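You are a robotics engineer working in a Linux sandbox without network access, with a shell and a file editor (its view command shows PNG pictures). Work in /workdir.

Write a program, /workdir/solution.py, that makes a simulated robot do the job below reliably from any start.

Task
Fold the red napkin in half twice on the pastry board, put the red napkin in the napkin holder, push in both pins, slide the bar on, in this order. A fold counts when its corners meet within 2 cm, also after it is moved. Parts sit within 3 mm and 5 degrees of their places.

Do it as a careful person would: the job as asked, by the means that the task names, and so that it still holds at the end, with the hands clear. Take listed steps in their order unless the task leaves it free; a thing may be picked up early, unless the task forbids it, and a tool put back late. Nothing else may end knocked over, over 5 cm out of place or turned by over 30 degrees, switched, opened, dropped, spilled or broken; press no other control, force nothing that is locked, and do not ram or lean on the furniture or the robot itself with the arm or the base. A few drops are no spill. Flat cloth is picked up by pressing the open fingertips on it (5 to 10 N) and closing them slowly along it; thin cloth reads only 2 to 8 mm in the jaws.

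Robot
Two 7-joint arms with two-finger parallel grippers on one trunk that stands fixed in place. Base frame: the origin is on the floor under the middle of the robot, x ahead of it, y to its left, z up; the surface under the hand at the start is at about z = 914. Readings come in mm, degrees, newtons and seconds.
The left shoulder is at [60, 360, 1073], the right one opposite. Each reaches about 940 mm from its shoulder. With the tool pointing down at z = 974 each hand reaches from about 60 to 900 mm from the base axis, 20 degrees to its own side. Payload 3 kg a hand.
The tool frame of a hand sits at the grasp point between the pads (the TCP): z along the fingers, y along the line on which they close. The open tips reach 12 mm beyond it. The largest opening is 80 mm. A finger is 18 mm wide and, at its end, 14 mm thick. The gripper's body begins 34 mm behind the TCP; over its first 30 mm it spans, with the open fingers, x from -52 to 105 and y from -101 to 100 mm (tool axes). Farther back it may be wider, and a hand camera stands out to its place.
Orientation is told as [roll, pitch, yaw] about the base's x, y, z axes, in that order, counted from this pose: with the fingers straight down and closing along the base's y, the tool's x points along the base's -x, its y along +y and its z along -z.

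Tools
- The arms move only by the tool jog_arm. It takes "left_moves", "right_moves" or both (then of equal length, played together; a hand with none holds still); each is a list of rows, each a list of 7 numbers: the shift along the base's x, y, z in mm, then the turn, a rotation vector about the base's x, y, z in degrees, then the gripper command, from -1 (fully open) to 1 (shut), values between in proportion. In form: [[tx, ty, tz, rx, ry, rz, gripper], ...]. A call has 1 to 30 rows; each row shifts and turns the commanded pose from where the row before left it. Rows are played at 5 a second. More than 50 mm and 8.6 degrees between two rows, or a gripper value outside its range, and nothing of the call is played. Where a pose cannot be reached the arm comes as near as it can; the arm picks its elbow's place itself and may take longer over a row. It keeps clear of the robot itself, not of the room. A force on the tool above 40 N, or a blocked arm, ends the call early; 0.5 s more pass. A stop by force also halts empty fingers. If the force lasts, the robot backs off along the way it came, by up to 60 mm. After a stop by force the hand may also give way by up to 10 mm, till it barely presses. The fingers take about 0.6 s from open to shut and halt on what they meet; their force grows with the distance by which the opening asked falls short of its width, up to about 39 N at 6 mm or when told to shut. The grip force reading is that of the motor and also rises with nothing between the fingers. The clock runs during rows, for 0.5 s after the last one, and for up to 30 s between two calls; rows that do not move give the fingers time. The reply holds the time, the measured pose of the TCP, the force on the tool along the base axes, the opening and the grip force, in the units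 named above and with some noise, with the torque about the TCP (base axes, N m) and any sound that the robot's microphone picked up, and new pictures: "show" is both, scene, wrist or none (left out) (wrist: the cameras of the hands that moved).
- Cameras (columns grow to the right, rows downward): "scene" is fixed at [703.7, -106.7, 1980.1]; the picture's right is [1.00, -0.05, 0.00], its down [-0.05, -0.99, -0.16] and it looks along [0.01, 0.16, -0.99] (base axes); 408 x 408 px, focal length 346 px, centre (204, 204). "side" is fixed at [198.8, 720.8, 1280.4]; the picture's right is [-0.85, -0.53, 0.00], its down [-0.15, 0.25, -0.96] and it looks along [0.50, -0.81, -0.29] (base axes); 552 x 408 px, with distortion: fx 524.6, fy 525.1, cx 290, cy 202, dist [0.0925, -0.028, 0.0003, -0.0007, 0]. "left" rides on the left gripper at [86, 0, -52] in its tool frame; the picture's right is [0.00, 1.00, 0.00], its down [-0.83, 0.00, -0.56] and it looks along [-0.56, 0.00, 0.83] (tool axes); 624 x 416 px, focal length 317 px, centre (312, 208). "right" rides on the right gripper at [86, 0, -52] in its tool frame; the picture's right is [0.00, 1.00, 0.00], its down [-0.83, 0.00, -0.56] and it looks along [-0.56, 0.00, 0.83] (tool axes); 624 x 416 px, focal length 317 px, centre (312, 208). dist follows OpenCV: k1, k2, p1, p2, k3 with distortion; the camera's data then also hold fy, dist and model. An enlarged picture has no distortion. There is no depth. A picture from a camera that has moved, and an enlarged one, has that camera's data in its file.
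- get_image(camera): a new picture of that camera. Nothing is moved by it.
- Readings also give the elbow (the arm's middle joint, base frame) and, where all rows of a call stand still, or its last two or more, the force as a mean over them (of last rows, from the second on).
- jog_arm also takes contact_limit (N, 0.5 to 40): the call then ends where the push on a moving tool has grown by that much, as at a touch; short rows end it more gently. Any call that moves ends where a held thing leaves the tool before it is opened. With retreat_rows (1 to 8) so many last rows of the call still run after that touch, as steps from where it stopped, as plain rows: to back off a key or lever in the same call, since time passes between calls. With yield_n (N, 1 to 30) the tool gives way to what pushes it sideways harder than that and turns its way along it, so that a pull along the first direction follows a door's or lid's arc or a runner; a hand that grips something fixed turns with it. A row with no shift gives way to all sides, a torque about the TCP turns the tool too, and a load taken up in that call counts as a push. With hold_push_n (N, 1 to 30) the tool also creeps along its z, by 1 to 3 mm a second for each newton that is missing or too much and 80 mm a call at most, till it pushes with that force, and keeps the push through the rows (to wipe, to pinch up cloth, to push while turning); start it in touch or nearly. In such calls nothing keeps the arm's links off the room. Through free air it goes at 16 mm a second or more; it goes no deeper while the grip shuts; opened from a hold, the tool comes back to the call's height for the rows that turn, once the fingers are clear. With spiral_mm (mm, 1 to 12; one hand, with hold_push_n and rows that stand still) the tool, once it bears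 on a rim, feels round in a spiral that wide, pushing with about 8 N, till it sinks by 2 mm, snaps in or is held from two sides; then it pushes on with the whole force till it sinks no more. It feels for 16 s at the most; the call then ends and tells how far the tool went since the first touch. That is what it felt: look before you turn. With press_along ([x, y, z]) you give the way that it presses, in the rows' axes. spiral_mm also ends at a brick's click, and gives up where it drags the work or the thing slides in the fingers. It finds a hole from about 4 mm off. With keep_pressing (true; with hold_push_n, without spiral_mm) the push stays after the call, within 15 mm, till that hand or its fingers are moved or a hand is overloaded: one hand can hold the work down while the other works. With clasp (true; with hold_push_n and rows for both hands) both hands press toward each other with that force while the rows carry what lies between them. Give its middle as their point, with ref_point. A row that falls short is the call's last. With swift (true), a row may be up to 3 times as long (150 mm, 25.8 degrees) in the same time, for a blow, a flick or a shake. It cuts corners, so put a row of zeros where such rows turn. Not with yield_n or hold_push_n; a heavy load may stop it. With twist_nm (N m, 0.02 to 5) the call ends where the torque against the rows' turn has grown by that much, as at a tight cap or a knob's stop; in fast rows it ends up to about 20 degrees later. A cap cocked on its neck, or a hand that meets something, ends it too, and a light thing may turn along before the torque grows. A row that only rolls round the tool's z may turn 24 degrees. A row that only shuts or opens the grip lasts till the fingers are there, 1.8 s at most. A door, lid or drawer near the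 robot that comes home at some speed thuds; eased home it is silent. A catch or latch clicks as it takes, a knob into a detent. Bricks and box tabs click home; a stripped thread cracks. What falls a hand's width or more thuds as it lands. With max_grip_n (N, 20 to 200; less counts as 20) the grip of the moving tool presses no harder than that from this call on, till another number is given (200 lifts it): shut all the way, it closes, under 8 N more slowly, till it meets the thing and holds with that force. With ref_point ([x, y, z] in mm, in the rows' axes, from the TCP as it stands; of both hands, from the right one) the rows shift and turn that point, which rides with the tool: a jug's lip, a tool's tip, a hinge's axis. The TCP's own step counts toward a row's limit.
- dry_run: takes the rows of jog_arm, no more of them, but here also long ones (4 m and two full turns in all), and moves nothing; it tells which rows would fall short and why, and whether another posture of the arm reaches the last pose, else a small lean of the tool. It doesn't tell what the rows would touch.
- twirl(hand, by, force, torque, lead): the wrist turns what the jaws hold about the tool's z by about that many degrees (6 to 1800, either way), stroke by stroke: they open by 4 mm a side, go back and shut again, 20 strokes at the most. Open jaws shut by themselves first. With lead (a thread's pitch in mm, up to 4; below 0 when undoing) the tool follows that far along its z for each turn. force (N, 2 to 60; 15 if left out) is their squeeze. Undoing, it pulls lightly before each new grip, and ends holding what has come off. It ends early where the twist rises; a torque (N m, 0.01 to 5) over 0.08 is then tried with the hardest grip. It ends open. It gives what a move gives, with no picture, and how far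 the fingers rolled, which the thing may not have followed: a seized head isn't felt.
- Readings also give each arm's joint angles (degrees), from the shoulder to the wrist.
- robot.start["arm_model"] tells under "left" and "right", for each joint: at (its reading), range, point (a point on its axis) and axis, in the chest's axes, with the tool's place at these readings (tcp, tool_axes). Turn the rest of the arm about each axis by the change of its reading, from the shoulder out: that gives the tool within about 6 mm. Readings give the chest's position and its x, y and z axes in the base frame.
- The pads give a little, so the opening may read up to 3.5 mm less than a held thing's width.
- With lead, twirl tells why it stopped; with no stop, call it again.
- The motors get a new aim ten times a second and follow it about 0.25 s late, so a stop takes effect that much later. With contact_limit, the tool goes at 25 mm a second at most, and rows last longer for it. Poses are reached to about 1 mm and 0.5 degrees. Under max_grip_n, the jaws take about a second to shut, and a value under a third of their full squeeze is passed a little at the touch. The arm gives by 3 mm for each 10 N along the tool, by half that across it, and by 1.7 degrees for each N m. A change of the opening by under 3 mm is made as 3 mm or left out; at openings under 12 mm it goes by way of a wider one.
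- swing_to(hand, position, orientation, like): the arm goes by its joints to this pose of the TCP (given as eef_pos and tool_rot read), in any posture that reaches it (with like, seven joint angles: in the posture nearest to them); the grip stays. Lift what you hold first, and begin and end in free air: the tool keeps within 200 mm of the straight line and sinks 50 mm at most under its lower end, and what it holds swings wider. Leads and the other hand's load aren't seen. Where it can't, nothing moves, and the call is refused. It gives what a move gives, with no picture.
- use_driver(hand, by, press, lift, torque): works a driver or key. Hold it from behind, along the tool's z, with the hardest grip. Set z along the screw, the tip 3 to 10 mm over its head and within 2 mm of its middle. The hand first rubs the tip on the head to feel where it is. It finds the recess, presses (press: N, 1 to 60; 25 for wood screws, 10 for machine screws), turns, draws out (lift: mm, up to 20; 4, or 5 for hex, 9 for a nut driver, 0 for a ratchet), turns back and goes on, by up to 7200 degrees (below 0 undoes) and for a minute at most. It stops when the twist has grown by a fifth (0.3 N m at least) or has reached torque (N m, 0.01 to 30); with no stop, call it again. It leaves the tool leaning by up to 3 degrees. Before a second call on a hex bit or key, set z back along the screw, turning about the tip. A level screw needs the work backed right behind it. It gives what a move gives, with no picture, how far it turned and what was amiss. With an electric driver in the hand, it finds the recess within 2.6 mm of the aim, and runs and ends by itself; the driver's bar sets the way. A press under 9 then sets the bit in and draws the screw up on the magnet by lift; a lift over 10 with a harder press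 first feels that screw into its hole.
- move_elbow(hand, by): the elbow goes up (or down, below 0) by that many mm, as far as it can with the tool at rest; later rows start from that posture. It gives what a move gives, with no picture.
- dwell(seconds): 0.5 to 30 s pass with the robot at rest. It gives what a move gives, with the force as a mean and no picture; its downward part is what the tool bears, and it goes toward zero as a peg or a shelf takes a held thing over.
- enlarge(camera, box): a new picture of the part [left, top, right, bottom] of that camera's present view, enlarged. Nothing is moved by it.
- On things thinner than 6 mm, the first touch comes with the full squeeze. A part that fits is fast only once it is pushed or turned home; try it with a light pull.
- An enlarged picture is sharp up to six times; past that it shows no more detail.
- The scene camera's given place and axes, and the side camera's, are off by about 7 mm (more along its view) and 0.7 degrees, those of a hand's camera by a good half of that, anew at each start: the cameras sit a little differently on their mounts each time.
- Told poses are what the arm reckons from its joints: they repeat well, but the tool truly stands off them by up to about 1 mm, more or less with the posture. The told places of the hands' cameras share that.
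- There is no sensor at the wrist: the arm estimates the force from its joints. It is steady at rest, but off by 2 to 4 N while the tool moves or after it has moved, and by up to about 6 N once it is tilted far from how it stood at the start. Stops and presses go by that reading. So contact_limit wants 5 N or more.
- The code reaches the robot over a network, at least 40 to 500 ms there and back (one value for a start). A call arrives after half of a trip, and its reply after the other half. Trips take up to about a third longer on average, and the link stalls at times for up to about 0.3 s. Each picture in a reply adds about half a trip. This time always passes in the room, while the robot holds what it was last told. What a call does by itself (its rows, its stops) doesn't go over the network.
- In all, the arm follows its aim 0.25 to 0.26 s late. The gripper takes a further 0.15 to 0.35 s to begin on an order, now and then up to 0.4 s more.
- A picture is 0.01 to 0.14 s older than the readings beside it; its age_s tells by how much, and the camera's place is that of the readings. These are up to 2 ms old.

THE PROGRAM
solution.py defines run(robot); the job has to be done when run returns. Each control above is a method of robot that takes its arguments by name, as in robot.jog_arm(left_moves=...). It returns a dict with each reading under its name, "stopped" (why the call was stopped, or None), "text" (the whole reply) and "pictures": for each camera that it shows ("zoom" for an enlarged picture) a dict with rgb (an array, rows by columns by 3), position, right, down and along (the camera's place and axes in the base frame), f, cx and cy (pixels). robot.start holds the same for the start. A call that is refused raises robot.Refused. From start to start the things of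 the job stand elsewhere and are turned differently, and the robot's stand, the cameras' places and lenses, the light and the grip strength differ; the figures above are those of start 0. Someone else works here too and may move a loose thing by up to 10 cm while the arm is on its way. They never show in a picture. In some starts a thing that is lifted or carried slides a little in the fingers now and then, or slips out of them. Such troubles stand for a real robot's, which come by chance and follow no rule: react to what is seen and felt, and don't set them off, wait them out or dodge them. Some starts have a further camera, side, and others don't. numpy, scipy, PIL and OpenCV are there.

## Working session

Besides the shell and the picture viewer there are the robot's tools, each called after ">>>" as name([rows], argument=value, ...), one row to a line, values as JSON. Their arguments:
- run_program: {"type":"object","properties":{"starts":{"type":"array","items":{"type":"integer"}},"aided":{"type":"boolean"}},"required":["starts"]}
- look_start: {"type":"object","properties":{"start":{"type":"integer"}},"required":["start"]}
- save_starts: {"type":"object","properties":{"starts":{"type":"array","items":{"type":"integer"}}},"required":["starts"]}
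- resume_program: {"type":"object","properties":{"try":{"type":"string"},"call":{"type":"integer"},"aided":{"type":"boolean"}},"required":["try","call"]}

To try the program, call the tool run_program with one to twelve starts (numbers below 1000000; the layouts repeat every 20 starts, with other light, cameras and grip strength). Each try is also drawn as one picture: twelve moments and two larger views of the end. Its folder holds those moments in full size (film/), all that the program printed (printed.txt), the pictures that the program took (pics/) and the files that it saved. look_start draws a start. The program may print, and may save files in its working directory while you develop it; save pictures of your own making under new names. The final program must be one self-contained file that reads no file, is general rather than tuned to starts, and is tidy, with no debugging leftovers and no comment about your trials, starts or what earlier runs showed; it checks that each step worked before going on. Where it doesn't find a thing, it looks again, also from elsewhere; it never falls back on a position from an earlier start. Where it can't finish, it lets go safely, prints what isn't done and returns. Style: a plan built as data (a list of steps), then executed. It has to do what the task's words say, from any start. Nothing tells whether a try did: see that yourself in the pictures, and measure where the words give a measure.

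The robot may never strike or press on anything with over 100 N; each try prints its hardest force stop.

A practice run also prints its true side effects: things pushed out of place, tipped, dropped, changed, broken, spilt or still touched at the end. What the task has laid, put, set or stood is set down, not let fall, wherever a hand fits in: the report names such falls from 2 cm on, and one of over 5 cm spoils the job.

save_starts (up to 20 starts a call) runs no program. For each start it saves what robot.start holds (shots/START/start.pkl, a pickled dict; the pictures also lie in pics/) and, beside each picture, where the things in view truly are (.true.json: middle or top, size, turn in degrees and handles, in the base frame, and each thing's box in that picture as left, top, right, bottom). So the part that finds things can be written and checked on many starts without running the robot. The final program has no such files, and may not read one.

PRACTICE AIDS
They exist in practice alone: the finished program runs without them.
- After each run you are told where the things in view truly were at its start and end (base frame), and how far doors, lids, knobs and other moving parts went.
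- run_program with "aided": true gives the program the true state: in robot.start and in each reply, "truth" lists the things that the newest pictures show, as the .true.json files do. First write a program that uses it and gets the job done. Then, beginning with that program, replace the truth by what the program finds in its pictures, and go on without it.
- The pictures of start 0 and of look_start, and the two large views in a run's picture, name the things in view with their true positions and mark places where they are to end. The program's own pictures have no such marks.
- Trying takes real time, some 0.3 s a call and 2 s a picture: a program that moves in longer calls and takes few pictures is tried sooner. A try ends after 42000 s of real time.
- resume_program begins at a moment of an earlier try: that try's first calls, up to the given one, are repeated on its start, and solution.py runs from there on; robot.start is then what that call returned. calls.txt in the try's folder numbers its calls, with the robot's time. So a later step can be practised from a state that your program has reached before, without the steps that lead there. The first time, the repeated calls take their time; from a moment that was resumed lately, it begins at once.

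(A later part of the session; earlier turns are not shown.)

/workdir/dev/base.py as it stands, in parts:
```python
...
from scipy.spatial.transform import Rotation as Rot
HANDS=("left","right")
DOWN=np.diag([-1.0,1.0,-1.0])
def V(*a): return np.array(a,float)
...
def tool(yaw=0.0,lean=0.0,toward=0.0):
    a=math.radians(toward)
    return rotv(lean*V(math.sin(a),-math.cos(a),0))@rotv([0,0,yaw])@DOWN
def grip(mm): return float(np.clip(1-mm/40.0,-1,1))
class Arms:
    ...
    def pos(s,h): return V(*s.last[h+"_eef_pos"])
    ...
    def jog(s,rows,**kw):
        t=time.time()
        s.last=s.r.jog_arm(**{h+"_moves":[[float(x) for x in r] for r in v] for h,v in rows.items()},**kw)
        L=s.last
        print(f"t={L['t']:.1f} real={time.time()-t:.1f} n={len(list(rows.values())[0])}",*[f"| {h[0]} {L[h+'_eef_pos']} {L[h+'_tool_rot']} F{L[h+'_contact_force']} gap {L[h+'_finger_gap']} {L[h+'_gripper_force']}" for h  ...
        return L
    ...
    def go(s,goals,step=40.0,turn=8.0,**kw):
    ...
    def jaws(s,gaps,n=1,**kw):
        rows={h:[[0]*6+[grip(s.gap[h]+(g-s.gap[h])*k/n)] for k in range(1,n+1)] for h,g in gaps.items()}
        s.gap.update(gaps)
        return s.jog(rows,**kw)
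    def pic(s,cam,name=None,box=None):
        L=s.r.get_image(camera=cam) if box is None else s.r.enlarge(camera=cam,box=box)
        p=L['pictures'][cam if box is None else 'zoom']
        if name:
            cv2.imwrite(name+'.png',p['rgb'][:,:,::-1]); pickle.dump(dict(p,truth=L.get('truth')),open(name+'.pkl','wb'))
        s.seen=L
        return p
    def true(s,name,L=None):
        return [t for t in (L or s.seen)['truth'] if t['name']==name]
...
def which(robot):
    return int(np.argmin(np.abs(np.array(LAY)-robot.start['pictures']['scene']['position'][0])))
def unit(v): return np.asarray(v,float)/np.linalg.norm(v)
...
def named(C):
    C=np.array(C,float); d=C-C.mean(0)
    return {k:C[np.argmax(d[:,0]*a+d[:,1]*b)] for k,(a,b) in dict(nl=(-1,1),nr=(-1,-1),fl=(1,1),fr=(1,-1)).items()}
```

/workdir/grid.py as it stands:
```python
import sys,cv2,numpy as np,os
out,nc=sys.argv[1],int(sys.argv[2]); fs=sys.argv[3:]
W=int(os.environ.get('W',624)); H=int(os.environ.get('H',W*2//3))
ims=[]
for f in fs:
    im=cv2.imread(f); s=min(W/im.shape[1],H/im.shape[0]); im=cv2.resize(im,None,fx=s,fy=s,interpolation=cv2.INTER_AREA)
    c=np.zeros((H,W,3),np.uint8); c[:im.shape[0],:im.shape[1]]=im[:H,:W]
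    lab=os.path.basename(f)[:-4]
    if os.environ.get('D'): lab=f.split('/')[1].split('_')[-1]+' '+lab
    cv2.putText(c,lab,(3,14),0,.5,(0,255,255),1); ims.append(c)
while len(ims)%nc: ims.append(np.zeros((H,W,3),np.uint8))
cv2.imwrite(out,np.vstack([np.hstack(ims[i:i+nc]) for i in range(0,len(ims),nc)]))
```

>>> run_program(starts=[3,5,10,13], aided=true)

```text
start 3: the program ran to its end; ended at 22 s after 16 calls; force stops 0; side effects: none; picture: runs/003_start3/film.png
truly, at the start (base frame, mm): red napkin middle [757.0, 26.0, 928.0], its own corners [[609.0, 171.0, 927.0], [607.0, -110.0, 927.0], [902.0, -123.0, 927.0], [907.0, 171.0, 927.0]], 98% lying open; pastry board top [743.0, 17.0, 926.0], turned -89.0 degrees; napkin holder top [690.0, -300.0, 922.0], turned 0.0 degrees; weight bar middle [683.0, 328.0, 923.0], turned -3.0 degrees; brass pin middle [636.0, 402.0, 946.0], turned -103.0 degrees; brass pin middle [685.0, 391.0, 946.0], turned -103.0 degrees; napkin holder middle [690.0, -300.0, 927.0], turned 0.0 degrees; pastry board middle [743.0, 17.0, 920.0], turned -89.0 degrees; bottle stopper middle [661.0, 253.0, 924.0], turned -174.0 degrees; pin block middle [661.0, 397.0, 924.0], turned -13.0 degrees; cutlery drawer middle [736.0, -255.0, 786.0], slid to 0.0 (shut 0.0, open 380.0)
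truly, at the end (base frame, mm): red napkin middle [699.0, -1.0, 930.0], its own corners [[628.0, 171.0, 927.0], [595.0, -124.0, 927.0], [604.0, -100.0, 953.0], [847.0, 7.0, 927.0]], 59% lying open; pastry board top [743.0, 17.0, 926.0], turned -89.0 degrees; napkin holder top [690.0, -300.0, 922.0], turned 0.0 degrees; weight bar middle [683.0, 328.0, 923.0], turned -3.0 degrees; brass pin middle [636.0, 402.0, 946.0], turned -103.0 degrees; brass pin middle [685.0, 391.0, 946.0], turned -103.0 degrees; bottle stopper middle [661.0, 253.0, 924.0], turned -174.0 degrees; napkin holder middle [690.0, -300.0, 927.0], turned 0.0 degrees; pin block middle [661.0, 397.0, 924.0], turned -13.0 degrees; pastry board middle [743.0, 17.0, 920.0], turned -89.0 degrees; towel drawer middle [737.0, 172.0, 787.0], slid to 0.0 (shut 0.0, open 380.0); cutlery drawer middle [736.0, -255.0, 786.0], slid to 0.0 (shut 0.0, open 380.0)
truly, parts that move: cutlery drawer slides from 0 (shut) to 380 (open) mm: 0 at the start, 0 to 0 on the way, 0 at the end; towel drawer slides from 0 (shut) to 380 (open) mm: 0 at the start, 0 to 0 on the way, 0 at the end; wrap drawer slides from 0 (shut) to 380 (open) mm: 0 at the start, 0 to 0 on the way, 0 at the end
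start 3 1798705763.3879054
t=2.0 real=4.3 n=7 | l [747.4, 152.2, 1061.7] [0.0, -29.8, 0.1] F[0.2, 0.7, 1.7] gap 24.2 0.0 | r [743.7, -104.4, 1060.2] [0.2, -30.0, -0.3] F[-2.1, -1.0, 0.9] gap 23.9 0.0 
t=5.0 real=9.8 n=8 | l [899.5, 154.5, 944.9] [0.0, -30.0, 0.0] F[1.7, 0.9, 0.5] gap 24.2 0.1 | r [894.3, -104.8, 945.3] [-0.2, -30.0, 0.3] F[-0.4, -1.0, 1.7] gap 23.9 0.2 
t=6.9 real=9.7 n=6 | l [899.5, 154.3, 942.3] [-0.2, -30.3, 0.1] F[-0.1, 2.8, 7.1] gap 24.2 0.0 | r [894.3, -104.8, 942.4] [0.0, -30.2, 0.3] F[-2.1, -1.7, 6.6] gap 23.9 0.1 
t=9.6 real=17.9 n=3 | l [899.0, 153.0, 942.3] [-0.1, -30.7, -0.1] F[1.9, 0.2, 6.2] gap 0.0 20.6 | r [894.2, -103.8, 942.5] [0.0, -30.3, 0.1] F[-0.4, -0.8, 6.9] gap 1.8 24.6 
t=14.2 real=30.6 n=15 | l [722.4, 157.5, 1041.8] [-0.1, -32.6, 0.0] F[2.2, 0.7, 0.0] gap 0.0 20.8 | r [720.3, -101.8, 1043.6] [-0.2, -32.6, 0.0] F[-2.0, -2.3, 1.1] gap 1.8 24.7 
  NAP c_side [[626.0, 170.0, 927.0], [602.0, -127.0, 927.0], [731.0, -102.0, 1028.0], [893.0, 55.0, 927.0]] 1033.0 0.7
t=16.9 real=23.8 n=9 | l [616.7, 157.8, 949.0] [-0.1, -35.1, 0.2] F[2.2, 0.6, 0.7] gap 0.0 21.2 | r [615.7, -98.3, 948.9] [0.2, -35.0, 0.0] F[-3.0, -1.8, 1.4] gap 1.8 24.8 
  NAP d_side [[628.0, 171.0, 927.0], [595.0, -124.0, 927.0], [627.0, -99.0, 934.0], [846.0, 6.0, 927.0]] 953.0 0.59
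t=18.6 real=9.2 n=1 | l [616.7, 157.9, 948.7] [-0.1, -35.0, 0.3] F[2.3, 0.4, 0.8] gap 29.9 0.0 | r [615.5, -98.1, 948.8] [-0.2, -35.4, 0.1] F[-2.1, -2.3, 1.3] gap 29.6 0.1 
t=20.0 real=7.3 n=4 | l [616.3, 158.5, 1028.7] [-0.1, -34.9, 0.2] F[0.0, 2.5, -2.1] gap 29.9 0.0 | r [615.3, -98.6, 1028.7] [-0.2, -35.3, 0.1] F[-2.3, -1.9, 0.8] gap 29.6 0.1 
  NAP e_side [[628.0, 171.0, 927.0], [595.0, -124.0, 927.0], [604.0, -100.0, 953.0], [847.0, 7.0, 927.0]] 954.0 0.59
t=21.9 real=3.1 n=5 | l [560.4, 199.5, 1130.6] [0.0, 0.0, -0.1] F[1.1, 1.8, -1.8] gap 29.9 0.0 | r [560.0, -199.1, 1131.1] [0.4, 0.0, 0.1] F[1.3, -1.0, -0.8] gap 29.6 0.2 
[{'name': 'red napkin', 'centre': [699.0, -1.0, 930.0], 'corners': [[728.0, -137.0, 927.0], [792.0, 113.0, 927.0], [628.0, 171.0, 927.0], [595.0, -124.0, 927.0]], 'top_z': 954.0, 'own_corners': [[628.0, 171.0, 927.0], [595.0, -124.0, 927.0], [604.0, -100.0, 953.0], [847.0, 7.0, 927.0]], 'lies_open': 0.59}] 1798705893.1769369

start 5: the program ran to its end; ended at 32 s after 16 calls; force stops 0; side effects: none; picture: runs/003_start5/film.png
truly, at the start (base frame, mm): red napkin middle [722.0, 29.0, 928.0], its own corners [[573.0, 172.0, 927.0], [573.0, -108.0, 927.0], [869.0, -119.0, 927.0], [871.0, 175.0, 927.0]], 96% lying open; pastry board top [730.0, 24.0, 926.0], turned -93.0 degrees; napkin holder top [690.0, -300.0, 922.0], turned 0.0 degrees; weight bar middle [722.0, 313.0, 923.0], turned 5.0 degrees; brass pin middle [602.0, 401.0, 946.0], turned -60.0 degrees; brass pin middle [646.0, 426.0, 946.0], turned -60.0 degrees; pin block middle [624.0, 414.0, 924.0], turned 30.0 degrees; bottle stopper middle [661.0, 253.0, 924.0], turned -174.0 degrees; napkin holder middle [690.0, -300.0, 927.0], turned 0.0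 degrees; pastry board middle [730.0, 24.0, 920.0], turned -93.0 degrees
truly, at the end (base frame, mm): red napkin middle [804.0, 67.0, 932.0], its own corners [[880.0, 201.0, 932.0], [674.0, 86.0, 927.0], [847.0, -118.0, 927.0], [869.0, 180.0, 927.0]], 52% lying open; pastry board top [730.0, 24.0, 926.0], turned -93.0 degrees; napkin holder top [690.0, -300.0, 922.0], turned 0.0 degrees; weight bar middle [722.0, 313.0, 923.0], turned 5.0 degrees; brass pin middle [602.0, 401.0, 946.0], turned -60.0 degrees; brass pin middle [646.0, 426.0, 946.0], turned -60.0 degrees; bottle stopper middle [661.0, 253.0, 924.0], turned -174.0 degrees; napkin holder middle [690.0, -300.0, 927.0], turned 0.0 degrees; pin block middle [624.0, 414.0, 924.0], turned 30.0 degrees; pastry board middle [730.0, 24.0, 920.0], turned -93.0 degrees; towel drawer middle [737.0, 172.0, 787.0], slid to 0.0 (shut 0.0, open 380.0); cutlery drawer middle [736.0, -255.0, 786.0], slid to 0.0 (shut 0.0, open 380.0)
truly, parts that move: towel drawer slides from 0 (shut) to 380 (open) mm: 0 at the start, 0 to 0 on the way, 0 at the end; cutlery drawer slides from 0 (shut) to 380 (open) mm: 0 at the start, 0 to 0 on the way, 0 at the end; wrap drawer slides from 0 (shut) to 380 (open) mm: 0 at the start, 0 to 0 on the way, 0 at the end
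start 5 1798705760.127845
t=2.2 real=4.2 n=7 | l [431.1, 163.2, 1059.5] [-0.2, -0.1, -45.2] F[1.3, 1.7, 0.2] gap 30.4 0.1 | r [432.0, -99.3, 1060.3] [0.0, 0.0, 45.0] F[0.3, -0.3, 1.8] gap 29.9 0.0 
t=4.7 real=4.9 n=8 | l [582.9, 163.6, 945.9] [0.3, 0.2, -44.6] F[1.4, 0.5, 0.0] gap 30.4 0.1 | r [582.1, -99.0, 946.1] [0.0, 0.0, 45.0] F[-0.3, -0.2, 0.0] gap 29.9 0.1 
t=6.6 real=8.4 n=6 | l [583.2, 163.1, 939.6] [0.3, -0.1, -44.6] F[1.3, 1.7, 6.7] gap 30.4 0.1 | r [581.9, -98.5, 940.1] [0.0, -0.1, 45.0] F[-0.9, -0.7, 6.9] gap 29.9 0.2 
t=18.2 real=82.0 n=3 | l [583.4, 162.7, 939.6] [0.3, -0.2, -44.6] F[1.4, 0.3, 6.6] gap 1.6 38.6 | r [582.3, -98.4, 940.1] [0.1, -0.5, 45.1] F[0.7, 0.3, 6.6] gap 1.2 2.2 
t=22.2 real=29.6 n=15 | l [756.4, 160.3, 1043.2] [-5.4, -18.7, 1.7] F[0.2, -1.8, -1.0] gap 1.6 38.2 | r [755.1, -102.0, 1043.4] [5.3, -18.5, -2.1] F[-1.0, 1.1, 1.0] gap 0.7 0.1 
  NAP c_side [[745.0, 160.0, 1034.0], [620.0, 35.0, 927.0], [848.0, -123.0, 927.0], [865.0, 175.0, 927.0]] 1044.0 0.59
t=25.2 real=23.6 n=9 | l [862.0, 157.6, 948.5] [-16.0, -25.6, 33.7] F[0.5, 1.2, 0.1] gap 1.6 38.6 | r [861.0, -102.6, 948.2] [16.2, -25.5, -33.7] F[1.1, 2.1, -0.8] gap 0.7 0.0 
  NAP d_side [[855.0, 151.0, 938.0], [671.0, 80.0, 927.0], [844.0, -121.0, 927.0], [870.0, 176.0, 927.0]] 959.0 0.5
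t=27.4 real=9.6 n=1 | l [862.2, 157.8, 949.5] [-16.5, -25.4, 33.9] F[1.4, 1.1, 2.2] gap 29.7 0.1 | r [860.7, -102.5, 948.7] [16.2, -25.6, -33.6] F[0.8, 2.5, -0.8] gap 29.7 0.1 
t=28.9 real=8.7 n=4 | l [862.2, 158.4, 1027.9] [-16.4, -25.3, 33.9] F[2.1, 1.2, -2.1] gap 29.7 0.1 | r [860.9, -103.0, 1028.9] [16.2, -25.5, -33.6] F[1.4, 1.6, 0.5] gap 29.7 0.0 
  NAP e_side [[880.0, 201.0, 932.0], [674.0, 86.0, 927.0], [847.0, -118.0, 927.0], [869.0, 180.0, 927.0]] 956.0 0.52
t=31.7 real=4.5 n=9 | l [559.5, 199.8, 1129.9] [0.2, -0.2, 0.1] F[1.8, 2.3, -1.6] gap 29.7 0.1 | r [560.1, -198.9, 1128.6] [0.0, -0.1, -0.1] F[0.0, -0.5, -0.9] gap 29.7 0.1 
[{'name': 'red napkin', 'centre': [804.0, 67.0, 932.0], 'corners': [[847.0, -118.0, 927.0], [907.0, 198.0, 927.0], [761.0, 179.0, 940.0], [727.0, -63.0, 937.0]], 'top_z': 956.0, 'own_corners': [[880.0, 201.0, 932.0], [674.0, 86.0, 927.0], [847.0, -118.0, 927.0], [869.0, 180.0, 927.0]], 'lies_open': 0.52}] 1798705953.422028

start 10: the program ran to its end; ended at 30 s after 16 calls; force stops 0; side effects: none; picture: runs/003_start10/film.png
truly, at the start (base frame, mm): red napkin middle [727.0, 42.0, 928.0], its own corners [[573.0, 181.0, 927.0], [582.0, -100.0, 927.0], [879.0, -100.0, 927.0], [871.0, 193.0, 927.0]], 98% lying open; pastry board top [730.0, 17.0, 926.0], turned -88.0 degrees; napkin holder top [690.0, -300.0, 922.0], turned 0.0 degrees; weight bar middle [749.0, 328.0, 923.0], turned 0.0 degrees; brass pin middle [622.0, 393.0, 946.0], turned -83.0 degrees; brass pin middle [671.0, 399.0, 946.0], turned -83.0 degrees; bottle stopper middle [661.0, 254.0, 924.0], turned -174.0 degrees; pin block middle [647.0, 396.0, 924.0], turned 7.0 degrees; napkin holder middle [690.0, -300.0, 927.0], turned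 0.0 degrees
truly, at the end (base frame, mm): red napkin middle [658.0, 6.0, 931.0], its own corners [[596.0, 181.0, 927.0], [596.0, -116.0, 927.0], [587.0, -111.0, 941.0], [810.0, 2.0, 927.0]], 55% lying open; pastry board top [730.0, 17.0, 926.0], turned -88.0 degrees; napkin holder top [690.0, -300.0, 922.0], turned 0.0 degrees; weight bar middle [749.0, 328.0, 923.0], turned 0.0 degrees; brass pin middle [622.0, 393.0, 946.0], turned -83.0 degrees; brass pin middle [671.0, 399.0, 946.0], turned -83.0 degrees; bottle stopper middle [661.0, 254.0, 924.0], turned -174.0 degrees; napkin holder middle [690.0, -300.0, 927.0], turned 0.0 degrees; pin block middle [647.0, 396.0, 924.0], turned 7.0 degrees; pastry board middle [730.0, 17.0, 920.0], turned -88.0 degrees; towel drawer middle [737.0, 172.0, 787.0], slid to 0.0 (shut 0.0, open 380.0); cutlery drawer middle [736.0, -255.0, 786.0], slid to 0.0 (shut 0.0, open 380.0)
truly, parts that move: towel drawer slides from 0 (shut) to 380 (open) mm: 0 at the start, 0 to 0 on the way, 0 at the end; cutlery drawer slides from 0 (shut) to 380 (open) mm: 0 at the start, 0 to 0 on the way, 0 at the end; wrap drawer slides from 0 (shut) to 380 (open) mm: 0 at the start, 0 to 0 on the way, 0 at the end
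start 10 1798705759.782661
t=2.7 real=5.1 n=8 | l [712.2, 182.4, 1059.8] [0.2, -30.0, -0.1] F[2.2, 1.4, -0.3] gap 29.5 0.1 | r [721.1, -90.5, 1059.8] [0.0, -30.1, -0.2] F[0.3, 0.2, -1.1] gap 29.5 0.0 
t=5.2 real=5.7 n=8 | l [863.4, 183.5, 945.3] [-0.2, -29.8, 0.1] F[1.7, 1.5, 0.4] gap 29.5 0.1 | r [870.8, -88.9, 945.4] [0.0, -29.9, -0.1] F[-0.2, -0.5, -0.6] gap 29.5 0.0 
t=7.3 real=10.1 n=6 | l [864.1, 182.6, 941.5] [-0.5, -30.2, 0.2] F[0.9, 1.8, 6.6] gap 29.5 0.0 | r [870.7, -89.0, 942.3] [0.4, -30.2, 0.2] F[-1.2, -0.4, 7.7] gap 29.2 0.0 
t=15.4 real=52.2 n=3 | l [863.7, 182.0, 941.8] [-0.2, -30.4, 0.0] F[1.1, -0.1, 7.0] gap 0.0 1.8 | r [870.5, -87.4, 942.3] [0.6, -30.1, 0.1] F[-0.2, 3.2, 6.3] gap 4.0 5.2 
t=19.7 real=32.4 n=15 | l [686.9, 178.6, 1042.5] [0.1, -32.8, 0.1] F[2.0, 1.6, -0.5] gap 0.0 0.1 | r [695.3, -93.9, 1041.7] [-0.8, -32.9, 0.3] F[-0.3, 0.5, -1.8] gap 1.8 22.1 
  NAP c_side [[593.0, 180.0, 927.0], [599.0, -117.0, 927.0], [696.0, -95.0, 1026.0], [850.0, 49.0, 927.0]] 1045.0 0.62
t=22.9 real=19.6 n=9 | l [581.0, 175.0, 949.4] [-0.2, -35.0, 0.1] F[0.7, 1.4, 0.2] gap 0.0 0.0 | r [590.0, -94.1, 948.6] [0.2, -35.1, -0.3] F[-0.2, -0.2, -0.3] gap 1.8 22.2 
  NAP d_side [[596.0, 181.0, 927.0], [596.0, -117.0, 927.0], [592.0, -95.0, 933.0], [811.0, 2.0, 927.0]] 959.0 0.54
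t=25.3 real=12.0 n=1 | l [581.0, 175.2, 949.2] [-0.2, -34.8, 0.1] F[0.5, 1.3, 0.2] gap 29.9 0.1 | r [590.1, -94.0, 948.8] [0.2, -35.0, -0.3] F[0.0, 0.1, -0.3] gap 29.9 0.1 
t=26.9 real=9.8 n=4 | l [580.8, 175.1, 1029.0] [-0.2, -34.7, 0.1] F[1.6, 1.4, -0.8] gap 29.9 0.1 | r [590.1, -94.4, 1028.4] [0.2, -34.9, -0.2] F[-0.7, -0.2, -2.0] gap 29.9 0.1 
  NAP e_side [[596.0, 181.0, 927.0], [596.0, -116.0, 927.0], [587.0, -111.0, 941.0], [810.0, 2.0, 927.0]] 959.0 0.55
t=29.4 real=4.8 n=5 | l [559.4, 200.0, 1130.6] [0.1, -0.4, -0.4] F[0.7, -0.8, -0.2] gap 29.9 0.1 | r [559.2, -199.7, 1130.8] [0.2, -0.1, 0.0] F[-0.3, 0.8, -1.5] gap 29.9 0.0 
[{'name': 'red napkin', 'centre': [658.0, 6.0, 931.0], 'corners': [[685.0, -112.0, 927.0], [731.0, 125.0, 927.0], [596.0, 181.0, 927.0], [549.0, -98.0, 941.0]], 'top_z': 959.0, 'own_corners': [[596.0, 181.0, 927.0], [596.0, -116.0, 927.0], [587.0, -111.0, 941.0], [810.0, 2.0, 927.0]], 'lies_open': 0.55}] 1798705934.0137525

start 13: the program ran to its end; ended at 32 s after 16 calls; force stops 0; side effects: none; picture: runs/003_start13/film.png
truly, at the start (base frame, mm): red napkin middle [744.0, -12.0, 928.0], its own corners [[596.0, 133.0, 927.0], [593.0, -148.0, 927.0], [889.0, -161.0, 927.0], [894.0, 132.0, 927.0]], 99% lying open; pastry board top [763.0, -20.0, 926.0], turned -87.0 degrees; napkin holder top [690.0, -350.0, 922.0], turned 0.0 degrees; weight bar middle [701.0, 270.0, 923.0], turned 5.0 degrees; brass pin middle [646.0, 379.0, 946.0], turned -100.0 degrees; brass pin middle [696.0, 371.0, 946.0], turned -100.0 degrees; napkin holder middle [690.0, -350.0, 927.0], turned 0.0 degrees; bottle stopper middle [661.0, 203.0, 924.0], turned -174.0 degrees; pin block middle [671.0, 375.0, 924.0], turned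 -10.0 degrees; pastry board middle [763.0, -20.0, 920.0], turned -87.0 degrees; cutlery drawer middle [736.0, -305.0, 786.0], slid to 0.0 (shut 0.0, open 380.0)
truly, at the end (base frame, mm): red napkin middle [738.0, -12.0, 927.0], its own corners [[595.0, 135.0, 927.0], [587.0, -146.0, 927.0], [880.0, -165.0, 927.0], [889.0, 133.0, 927.0]], 98% lying open; pastry board top [763.0, -20.0, 926.0], turned -87.0 degrees; napkin holder top [690.0, -350.0, 922.0], turned 0.0 degrees; weight bar middle [701.0, 270.0, 923.0], turned 5.0 degrees; brass pin middle [646.0, 379.0, 946.0], turned -100.0 degrees; brass pin middle [696.0, 371.0, 946.0], turned -100.0 degrees; bottle stopper middle [661.0, 203.0, 924.0], turned -174.0 degrees; napkin holder middle [690.0, -350.0, 927.0], turned 0.0 degrees; pin block middle [671.0, 375.0, 924.0], turned -10.0 degrees; pastry board middle [763.0, -20.0, 920.0], turned -87.0 degrees; towel drawer middle [737.0, 122.0, 787.0], slid to 0.0 (shut 0.0, open 380.0); cutlery drawer middle [736.0, -305.0, 786.0], slid to 0.0 (shut 0.0, open 380.0)
truly, parts that move: cutlery drawer slides from 0 (shut) to 380 (open) mm: 0 at the start, 0 to 0 on the way, 0 at the end; towel drawer slides from 0 (shut) to 380 (open) mm: 0 at the start, 0 to 0 on the way, 0 at the end; wrap drawer slides from 0 (shut) to 380 (open) mm: 0 at the start, 0 to 0 on the way, 0 at the end
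start 13 1798705763.4222305
t=3.2 real=5.6 n=12 | l [460.9, 124.0, 1060.2] [-0.1, 0.2, -90.0] F[1.1, -0.3, 0.6] gap 24.0 0.1 | r [459.3, -139.2, 1059.8] [-0.3, -0.1, 90.0] F[0.8, 0.6, -0.6] gap 23.8 0.1 
t=6.3 real=5.8 n=8 | l [612.7, 122.1, 946.2] [0.2, -0.2, -89.9] F[1.8, -0.2, -0.6] gap 24.0 0.0 | r [609.3, -138.3, 947.0] [0.2, 0.0, 90.0] F[-0.7, 1.0, -2.0] gap 23.8 0.0 
t=8.2 real=9.5 n=6 | l [612.4, 122.0, 939.5] [0.3, -0.3, -89.9] F[0.3, 0.0, 6.8] gap 24.0 0.1 | r [609.3, -137.8, 939.4] [-0.1, -0.1, 89.9] F[0.2, -1.8, 7.1] gap 23.8 0.1 
t=15.6 real=51.2 n=3 | l [612.4, 122.1, 939.5] [0.4, -0.4, -89.9] F[1.1, 0.3, 5.6] gap 0.0 16.4 | r [609.8, -137.3, 939.4] [-0.1, 0.1, 89.9] F[1.1, -0.8, 7.0] gap 0.0 20.9 
t=20.4 real=18.0 n=15 | l [778.7, 118.4, 1043.4] [18.6, 0.3, -89.9] F[-1.7, -0.4, 1.0] gap 0.0 16.0 | r [774.1, -142.8, 1043.6] [-18.2, 0.0, 90.3] F[0.0, 0.0, -1.4] gap 0.0 20.7 
  NAP c_side [[595.0, 135.0, 927.0], [587.0, -146.0, 927.0], [882.0, -166.0, 927.0], [890.0, 133.0, 927.0]] 940.0 0.98
t=23.4 real=11.0 n=9 | l [878.5, 114.6, 948.1] [29.7, -0.1, -90.3] F[1.1, -0.4, 0.6] gap 0.0 16.4 | r [873.3, -143.6, 948.8] [-29.9, -0.1, 89.8] F[1.5, -0.4, -1.3] gap 0.0 20.8 
  NAP d_side [[595.0, 135.0, 927.0], [587.0, -146.0, 927.0], [882.0, -166.0, 927.0], [890.0, 133.0, 927.0]] 940.0 0.98
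t=25.4 real=6.1 n=1 | l [878.5, 114.6, 952.1] [29.8, -0.1, -90.3] F[2.2, -0.8, 3.9] gap 29.7 0.1 | r [873.2, -143.4, 952.3] [-30.0, -0.1, 89.8] F[2.9, 0.5, 2.6] gap 29.7 0.1 
t=27.7 real=8.0 n=4 | l [878.2, 114.7, 1028.2] [29.7, -0.1, -90.3] F[0.9, -0.8, 0.5] gap 29.9 0.0 | r [873.9, -144.3, 1029.0] [-29.9, -0.1, 89.8] F[-1.2, 1.5, -1.8] gap 29.9 0.0 
  NAP e_side [[595.0, 135.0, 927.0], [587.0, -146.0, 927.0], [880.0, -165.0, 927.0], [889.0, 133.0, 927.0]] 939.0 0.98
t=31.9 real=7.5 n=12 | l [561.0, 200.7, 1130.0] [0.3, 0.2, 0.0] F[0.7, 0.3, 0.7] gap 29.9 0.0 | r [559.6, -198.9, 1129.3] [-0.1, 0.1, 0.1] F[1.1, -0.5, -0.6] gap 29.9 0.1 
[{'name': 'red napkin', 'centre': [738.0, -12.0, 927.0], 'corners': [[880.0, -165.0, 927.0], [889.0, 133.0, 927.0], [595.0, 135.0, 927.0], [587.0, -146.0, 927.0]], 'top_z': 939.0, 'own_corners': [[595.0, 135.0, 927.0], [587.0, -146.0, 927.0], [880.0, -165.0, 927.0], [889.0, 133.0, 927.0]], 'lies_open': 0.98}] 1798705899.3846989
```

```bash
cd /workdir; F=""; for s in 3 5 10 13; do for n in a_left b_left d_left e_side; do F="$F runs/003_start$s/$n.png"; done; done; D=1 W=480 python3 grid.py v/g.png 4 $F
```

```text
(no output)
```

View /workdir/v/g.png

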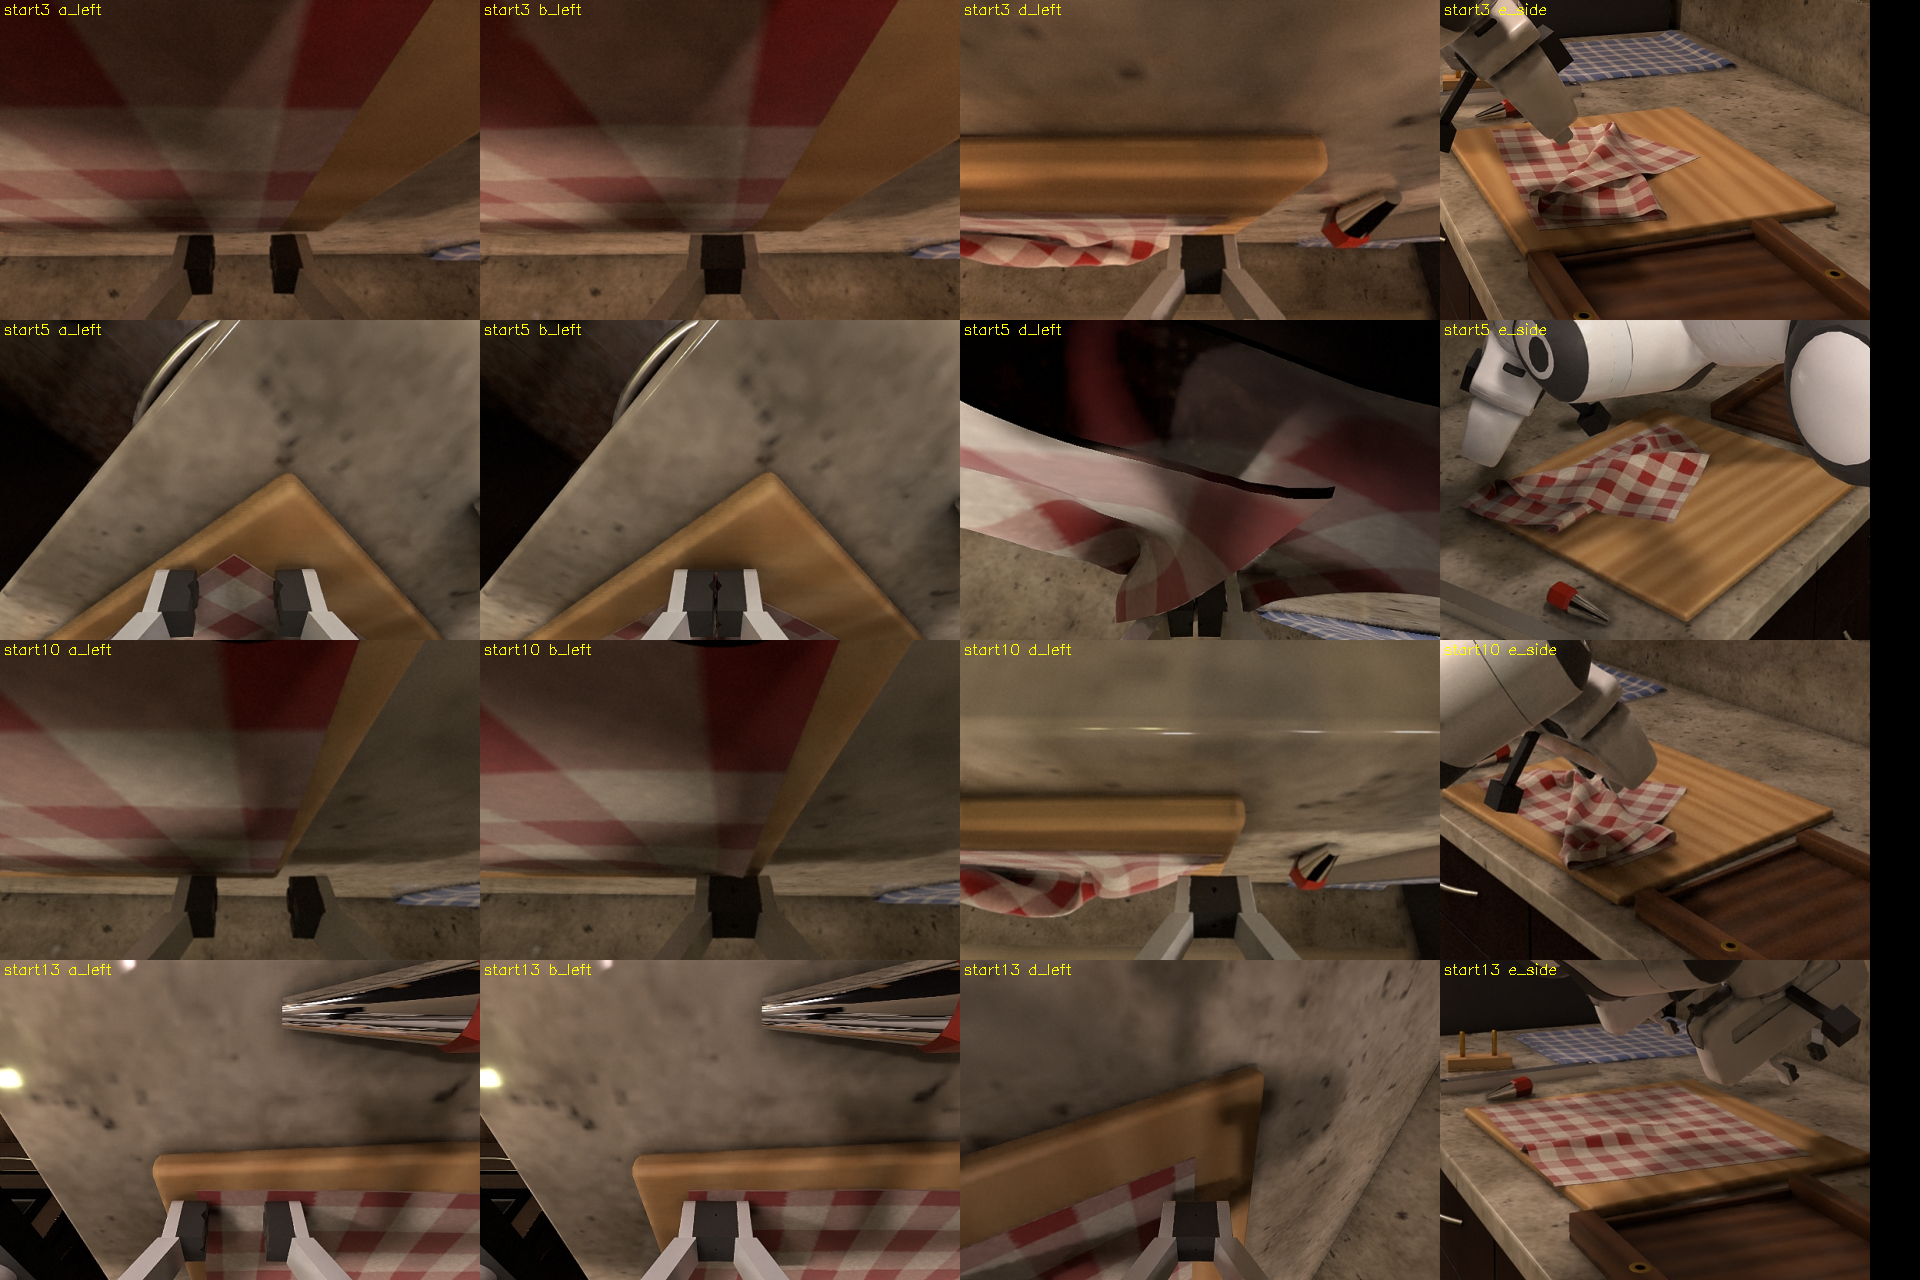

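```bash
cd /workdir; sed -i 's/^HANDS=("left","right")/HANDS=("left","right")\n_LOG=open("log.txt","w")\n_print=print\ndef print(*a): _print(*a,file=_LOG,flush=True)/' dev/base.py
cat > dev/e3.py <<'E'
Z=V(0,0,1)
def shut(A,op,mode,kw):
    if mode=='one': seq=[0]
    elif mode=='one+': seq=[0,0,0,0]
    elif mode=='slow': seq=list(np.arange(op-4,11.9,-4))+[0]
    elif mode=='ten': seq=list(np.linspace(op,0,11)[1:])
    elif mode=='creep':
        seq=list(np.arange(op-4,11.9,-4))+[0,0,0,0]
        for h in HANDS: A.gap[h]=0
        return A.jog({h:[[0,0,-0.02,0,0,0,grip(g)] for g in seq] for h in HANDS},**kw)
    for h in HANDS: A.gap[h]=0
    return A.jog({h:[[0]*6+[grip(g)] for g in seq] for h in HANDS},**kw)
def run(robot):
    A=Arms(robot); A.cams=robot.start['pictures']; s=which(robot); print('start',s,time.time())
    mode,F={3:('one',7),5:('one',10),10:('slow',7),13:('creep',7),15:('one+',5),17:('ten',7)}[s]
    C=named(A.true('red napkin',robot.start)[0]['own_corners'])
    i=0
    for yaw,op,ia,ib in [(-45,36,17,17),(0,36,9,24),(-90,36,24,9),(45,36,20,20),(-45,28,14,14),(0,28,9,20),(45,40,10,10),(0,46,9,29)]:
        P={};R0={}; i+=1
        for h,sg in zip(HANDS,(1,-1)):
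            o='r' if h=='left' else 'l'
            a,b=C['n'+h[0]],C['f'+h[0]]
            u=unit(b-a); w=unit(C['n'+o]-a)
            P[h]=a+u*ia+w*ib; P[h][2]=927
            R0[h]=tool(yaw*sg); A.gap[h]=op
        A.go({h:(P[h]+Z*60,R0[h]) for h in HANDS})
        A.go({h:(P[h]+Z*17,R0[h]) for h in HANDS},step=25)
        kw=dict(hold_push_n=F,press_along=[0,0,-1])
        A.jaws({h:op for h in HANDS},n=4,**kw)
        t0=A.last['t']
        shut(A,op,mode,kw); t1=A.last['t']
        A.go({h:(A.pos(h)+V(6,0,25),None) for h in HANDS},step=15)
        L=A.last
        A.pic('left',f'p{i}_left'); C1=named(A.true('red napkin')[0]['own_corners'])
        A.go({h:(A.pos(h)+V(-8,0,-18),None) for h in HANDS},step=15)
        A.jaws({h:44 for h in HANDS})
        A.go({h:(A.pos(h)+Z*50,None) for h in HANDS},step=20)
        A.pic('left',f'q{i}_left'); C2=named(A.true('red napkin')[0]['own_corners'])
        print('RES',mode,F,(yaw,op,ia,ib),f'T={t1-t0:.1f}',[(L[h+'_finger_gap'],L[h+'_gripper_force'],(C1['n'+h[0]]-L[h+'_eef_pos']).round().astype(int).tolist(),(C2['n'+h[0]]-C['n'+h[0]]).astype(int).tolist()) for h in HANDS])
        C=C2
    print(time.time())
E
cat dev/base.py dev/e3.py > solution.py
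```

```text
(no output)
```

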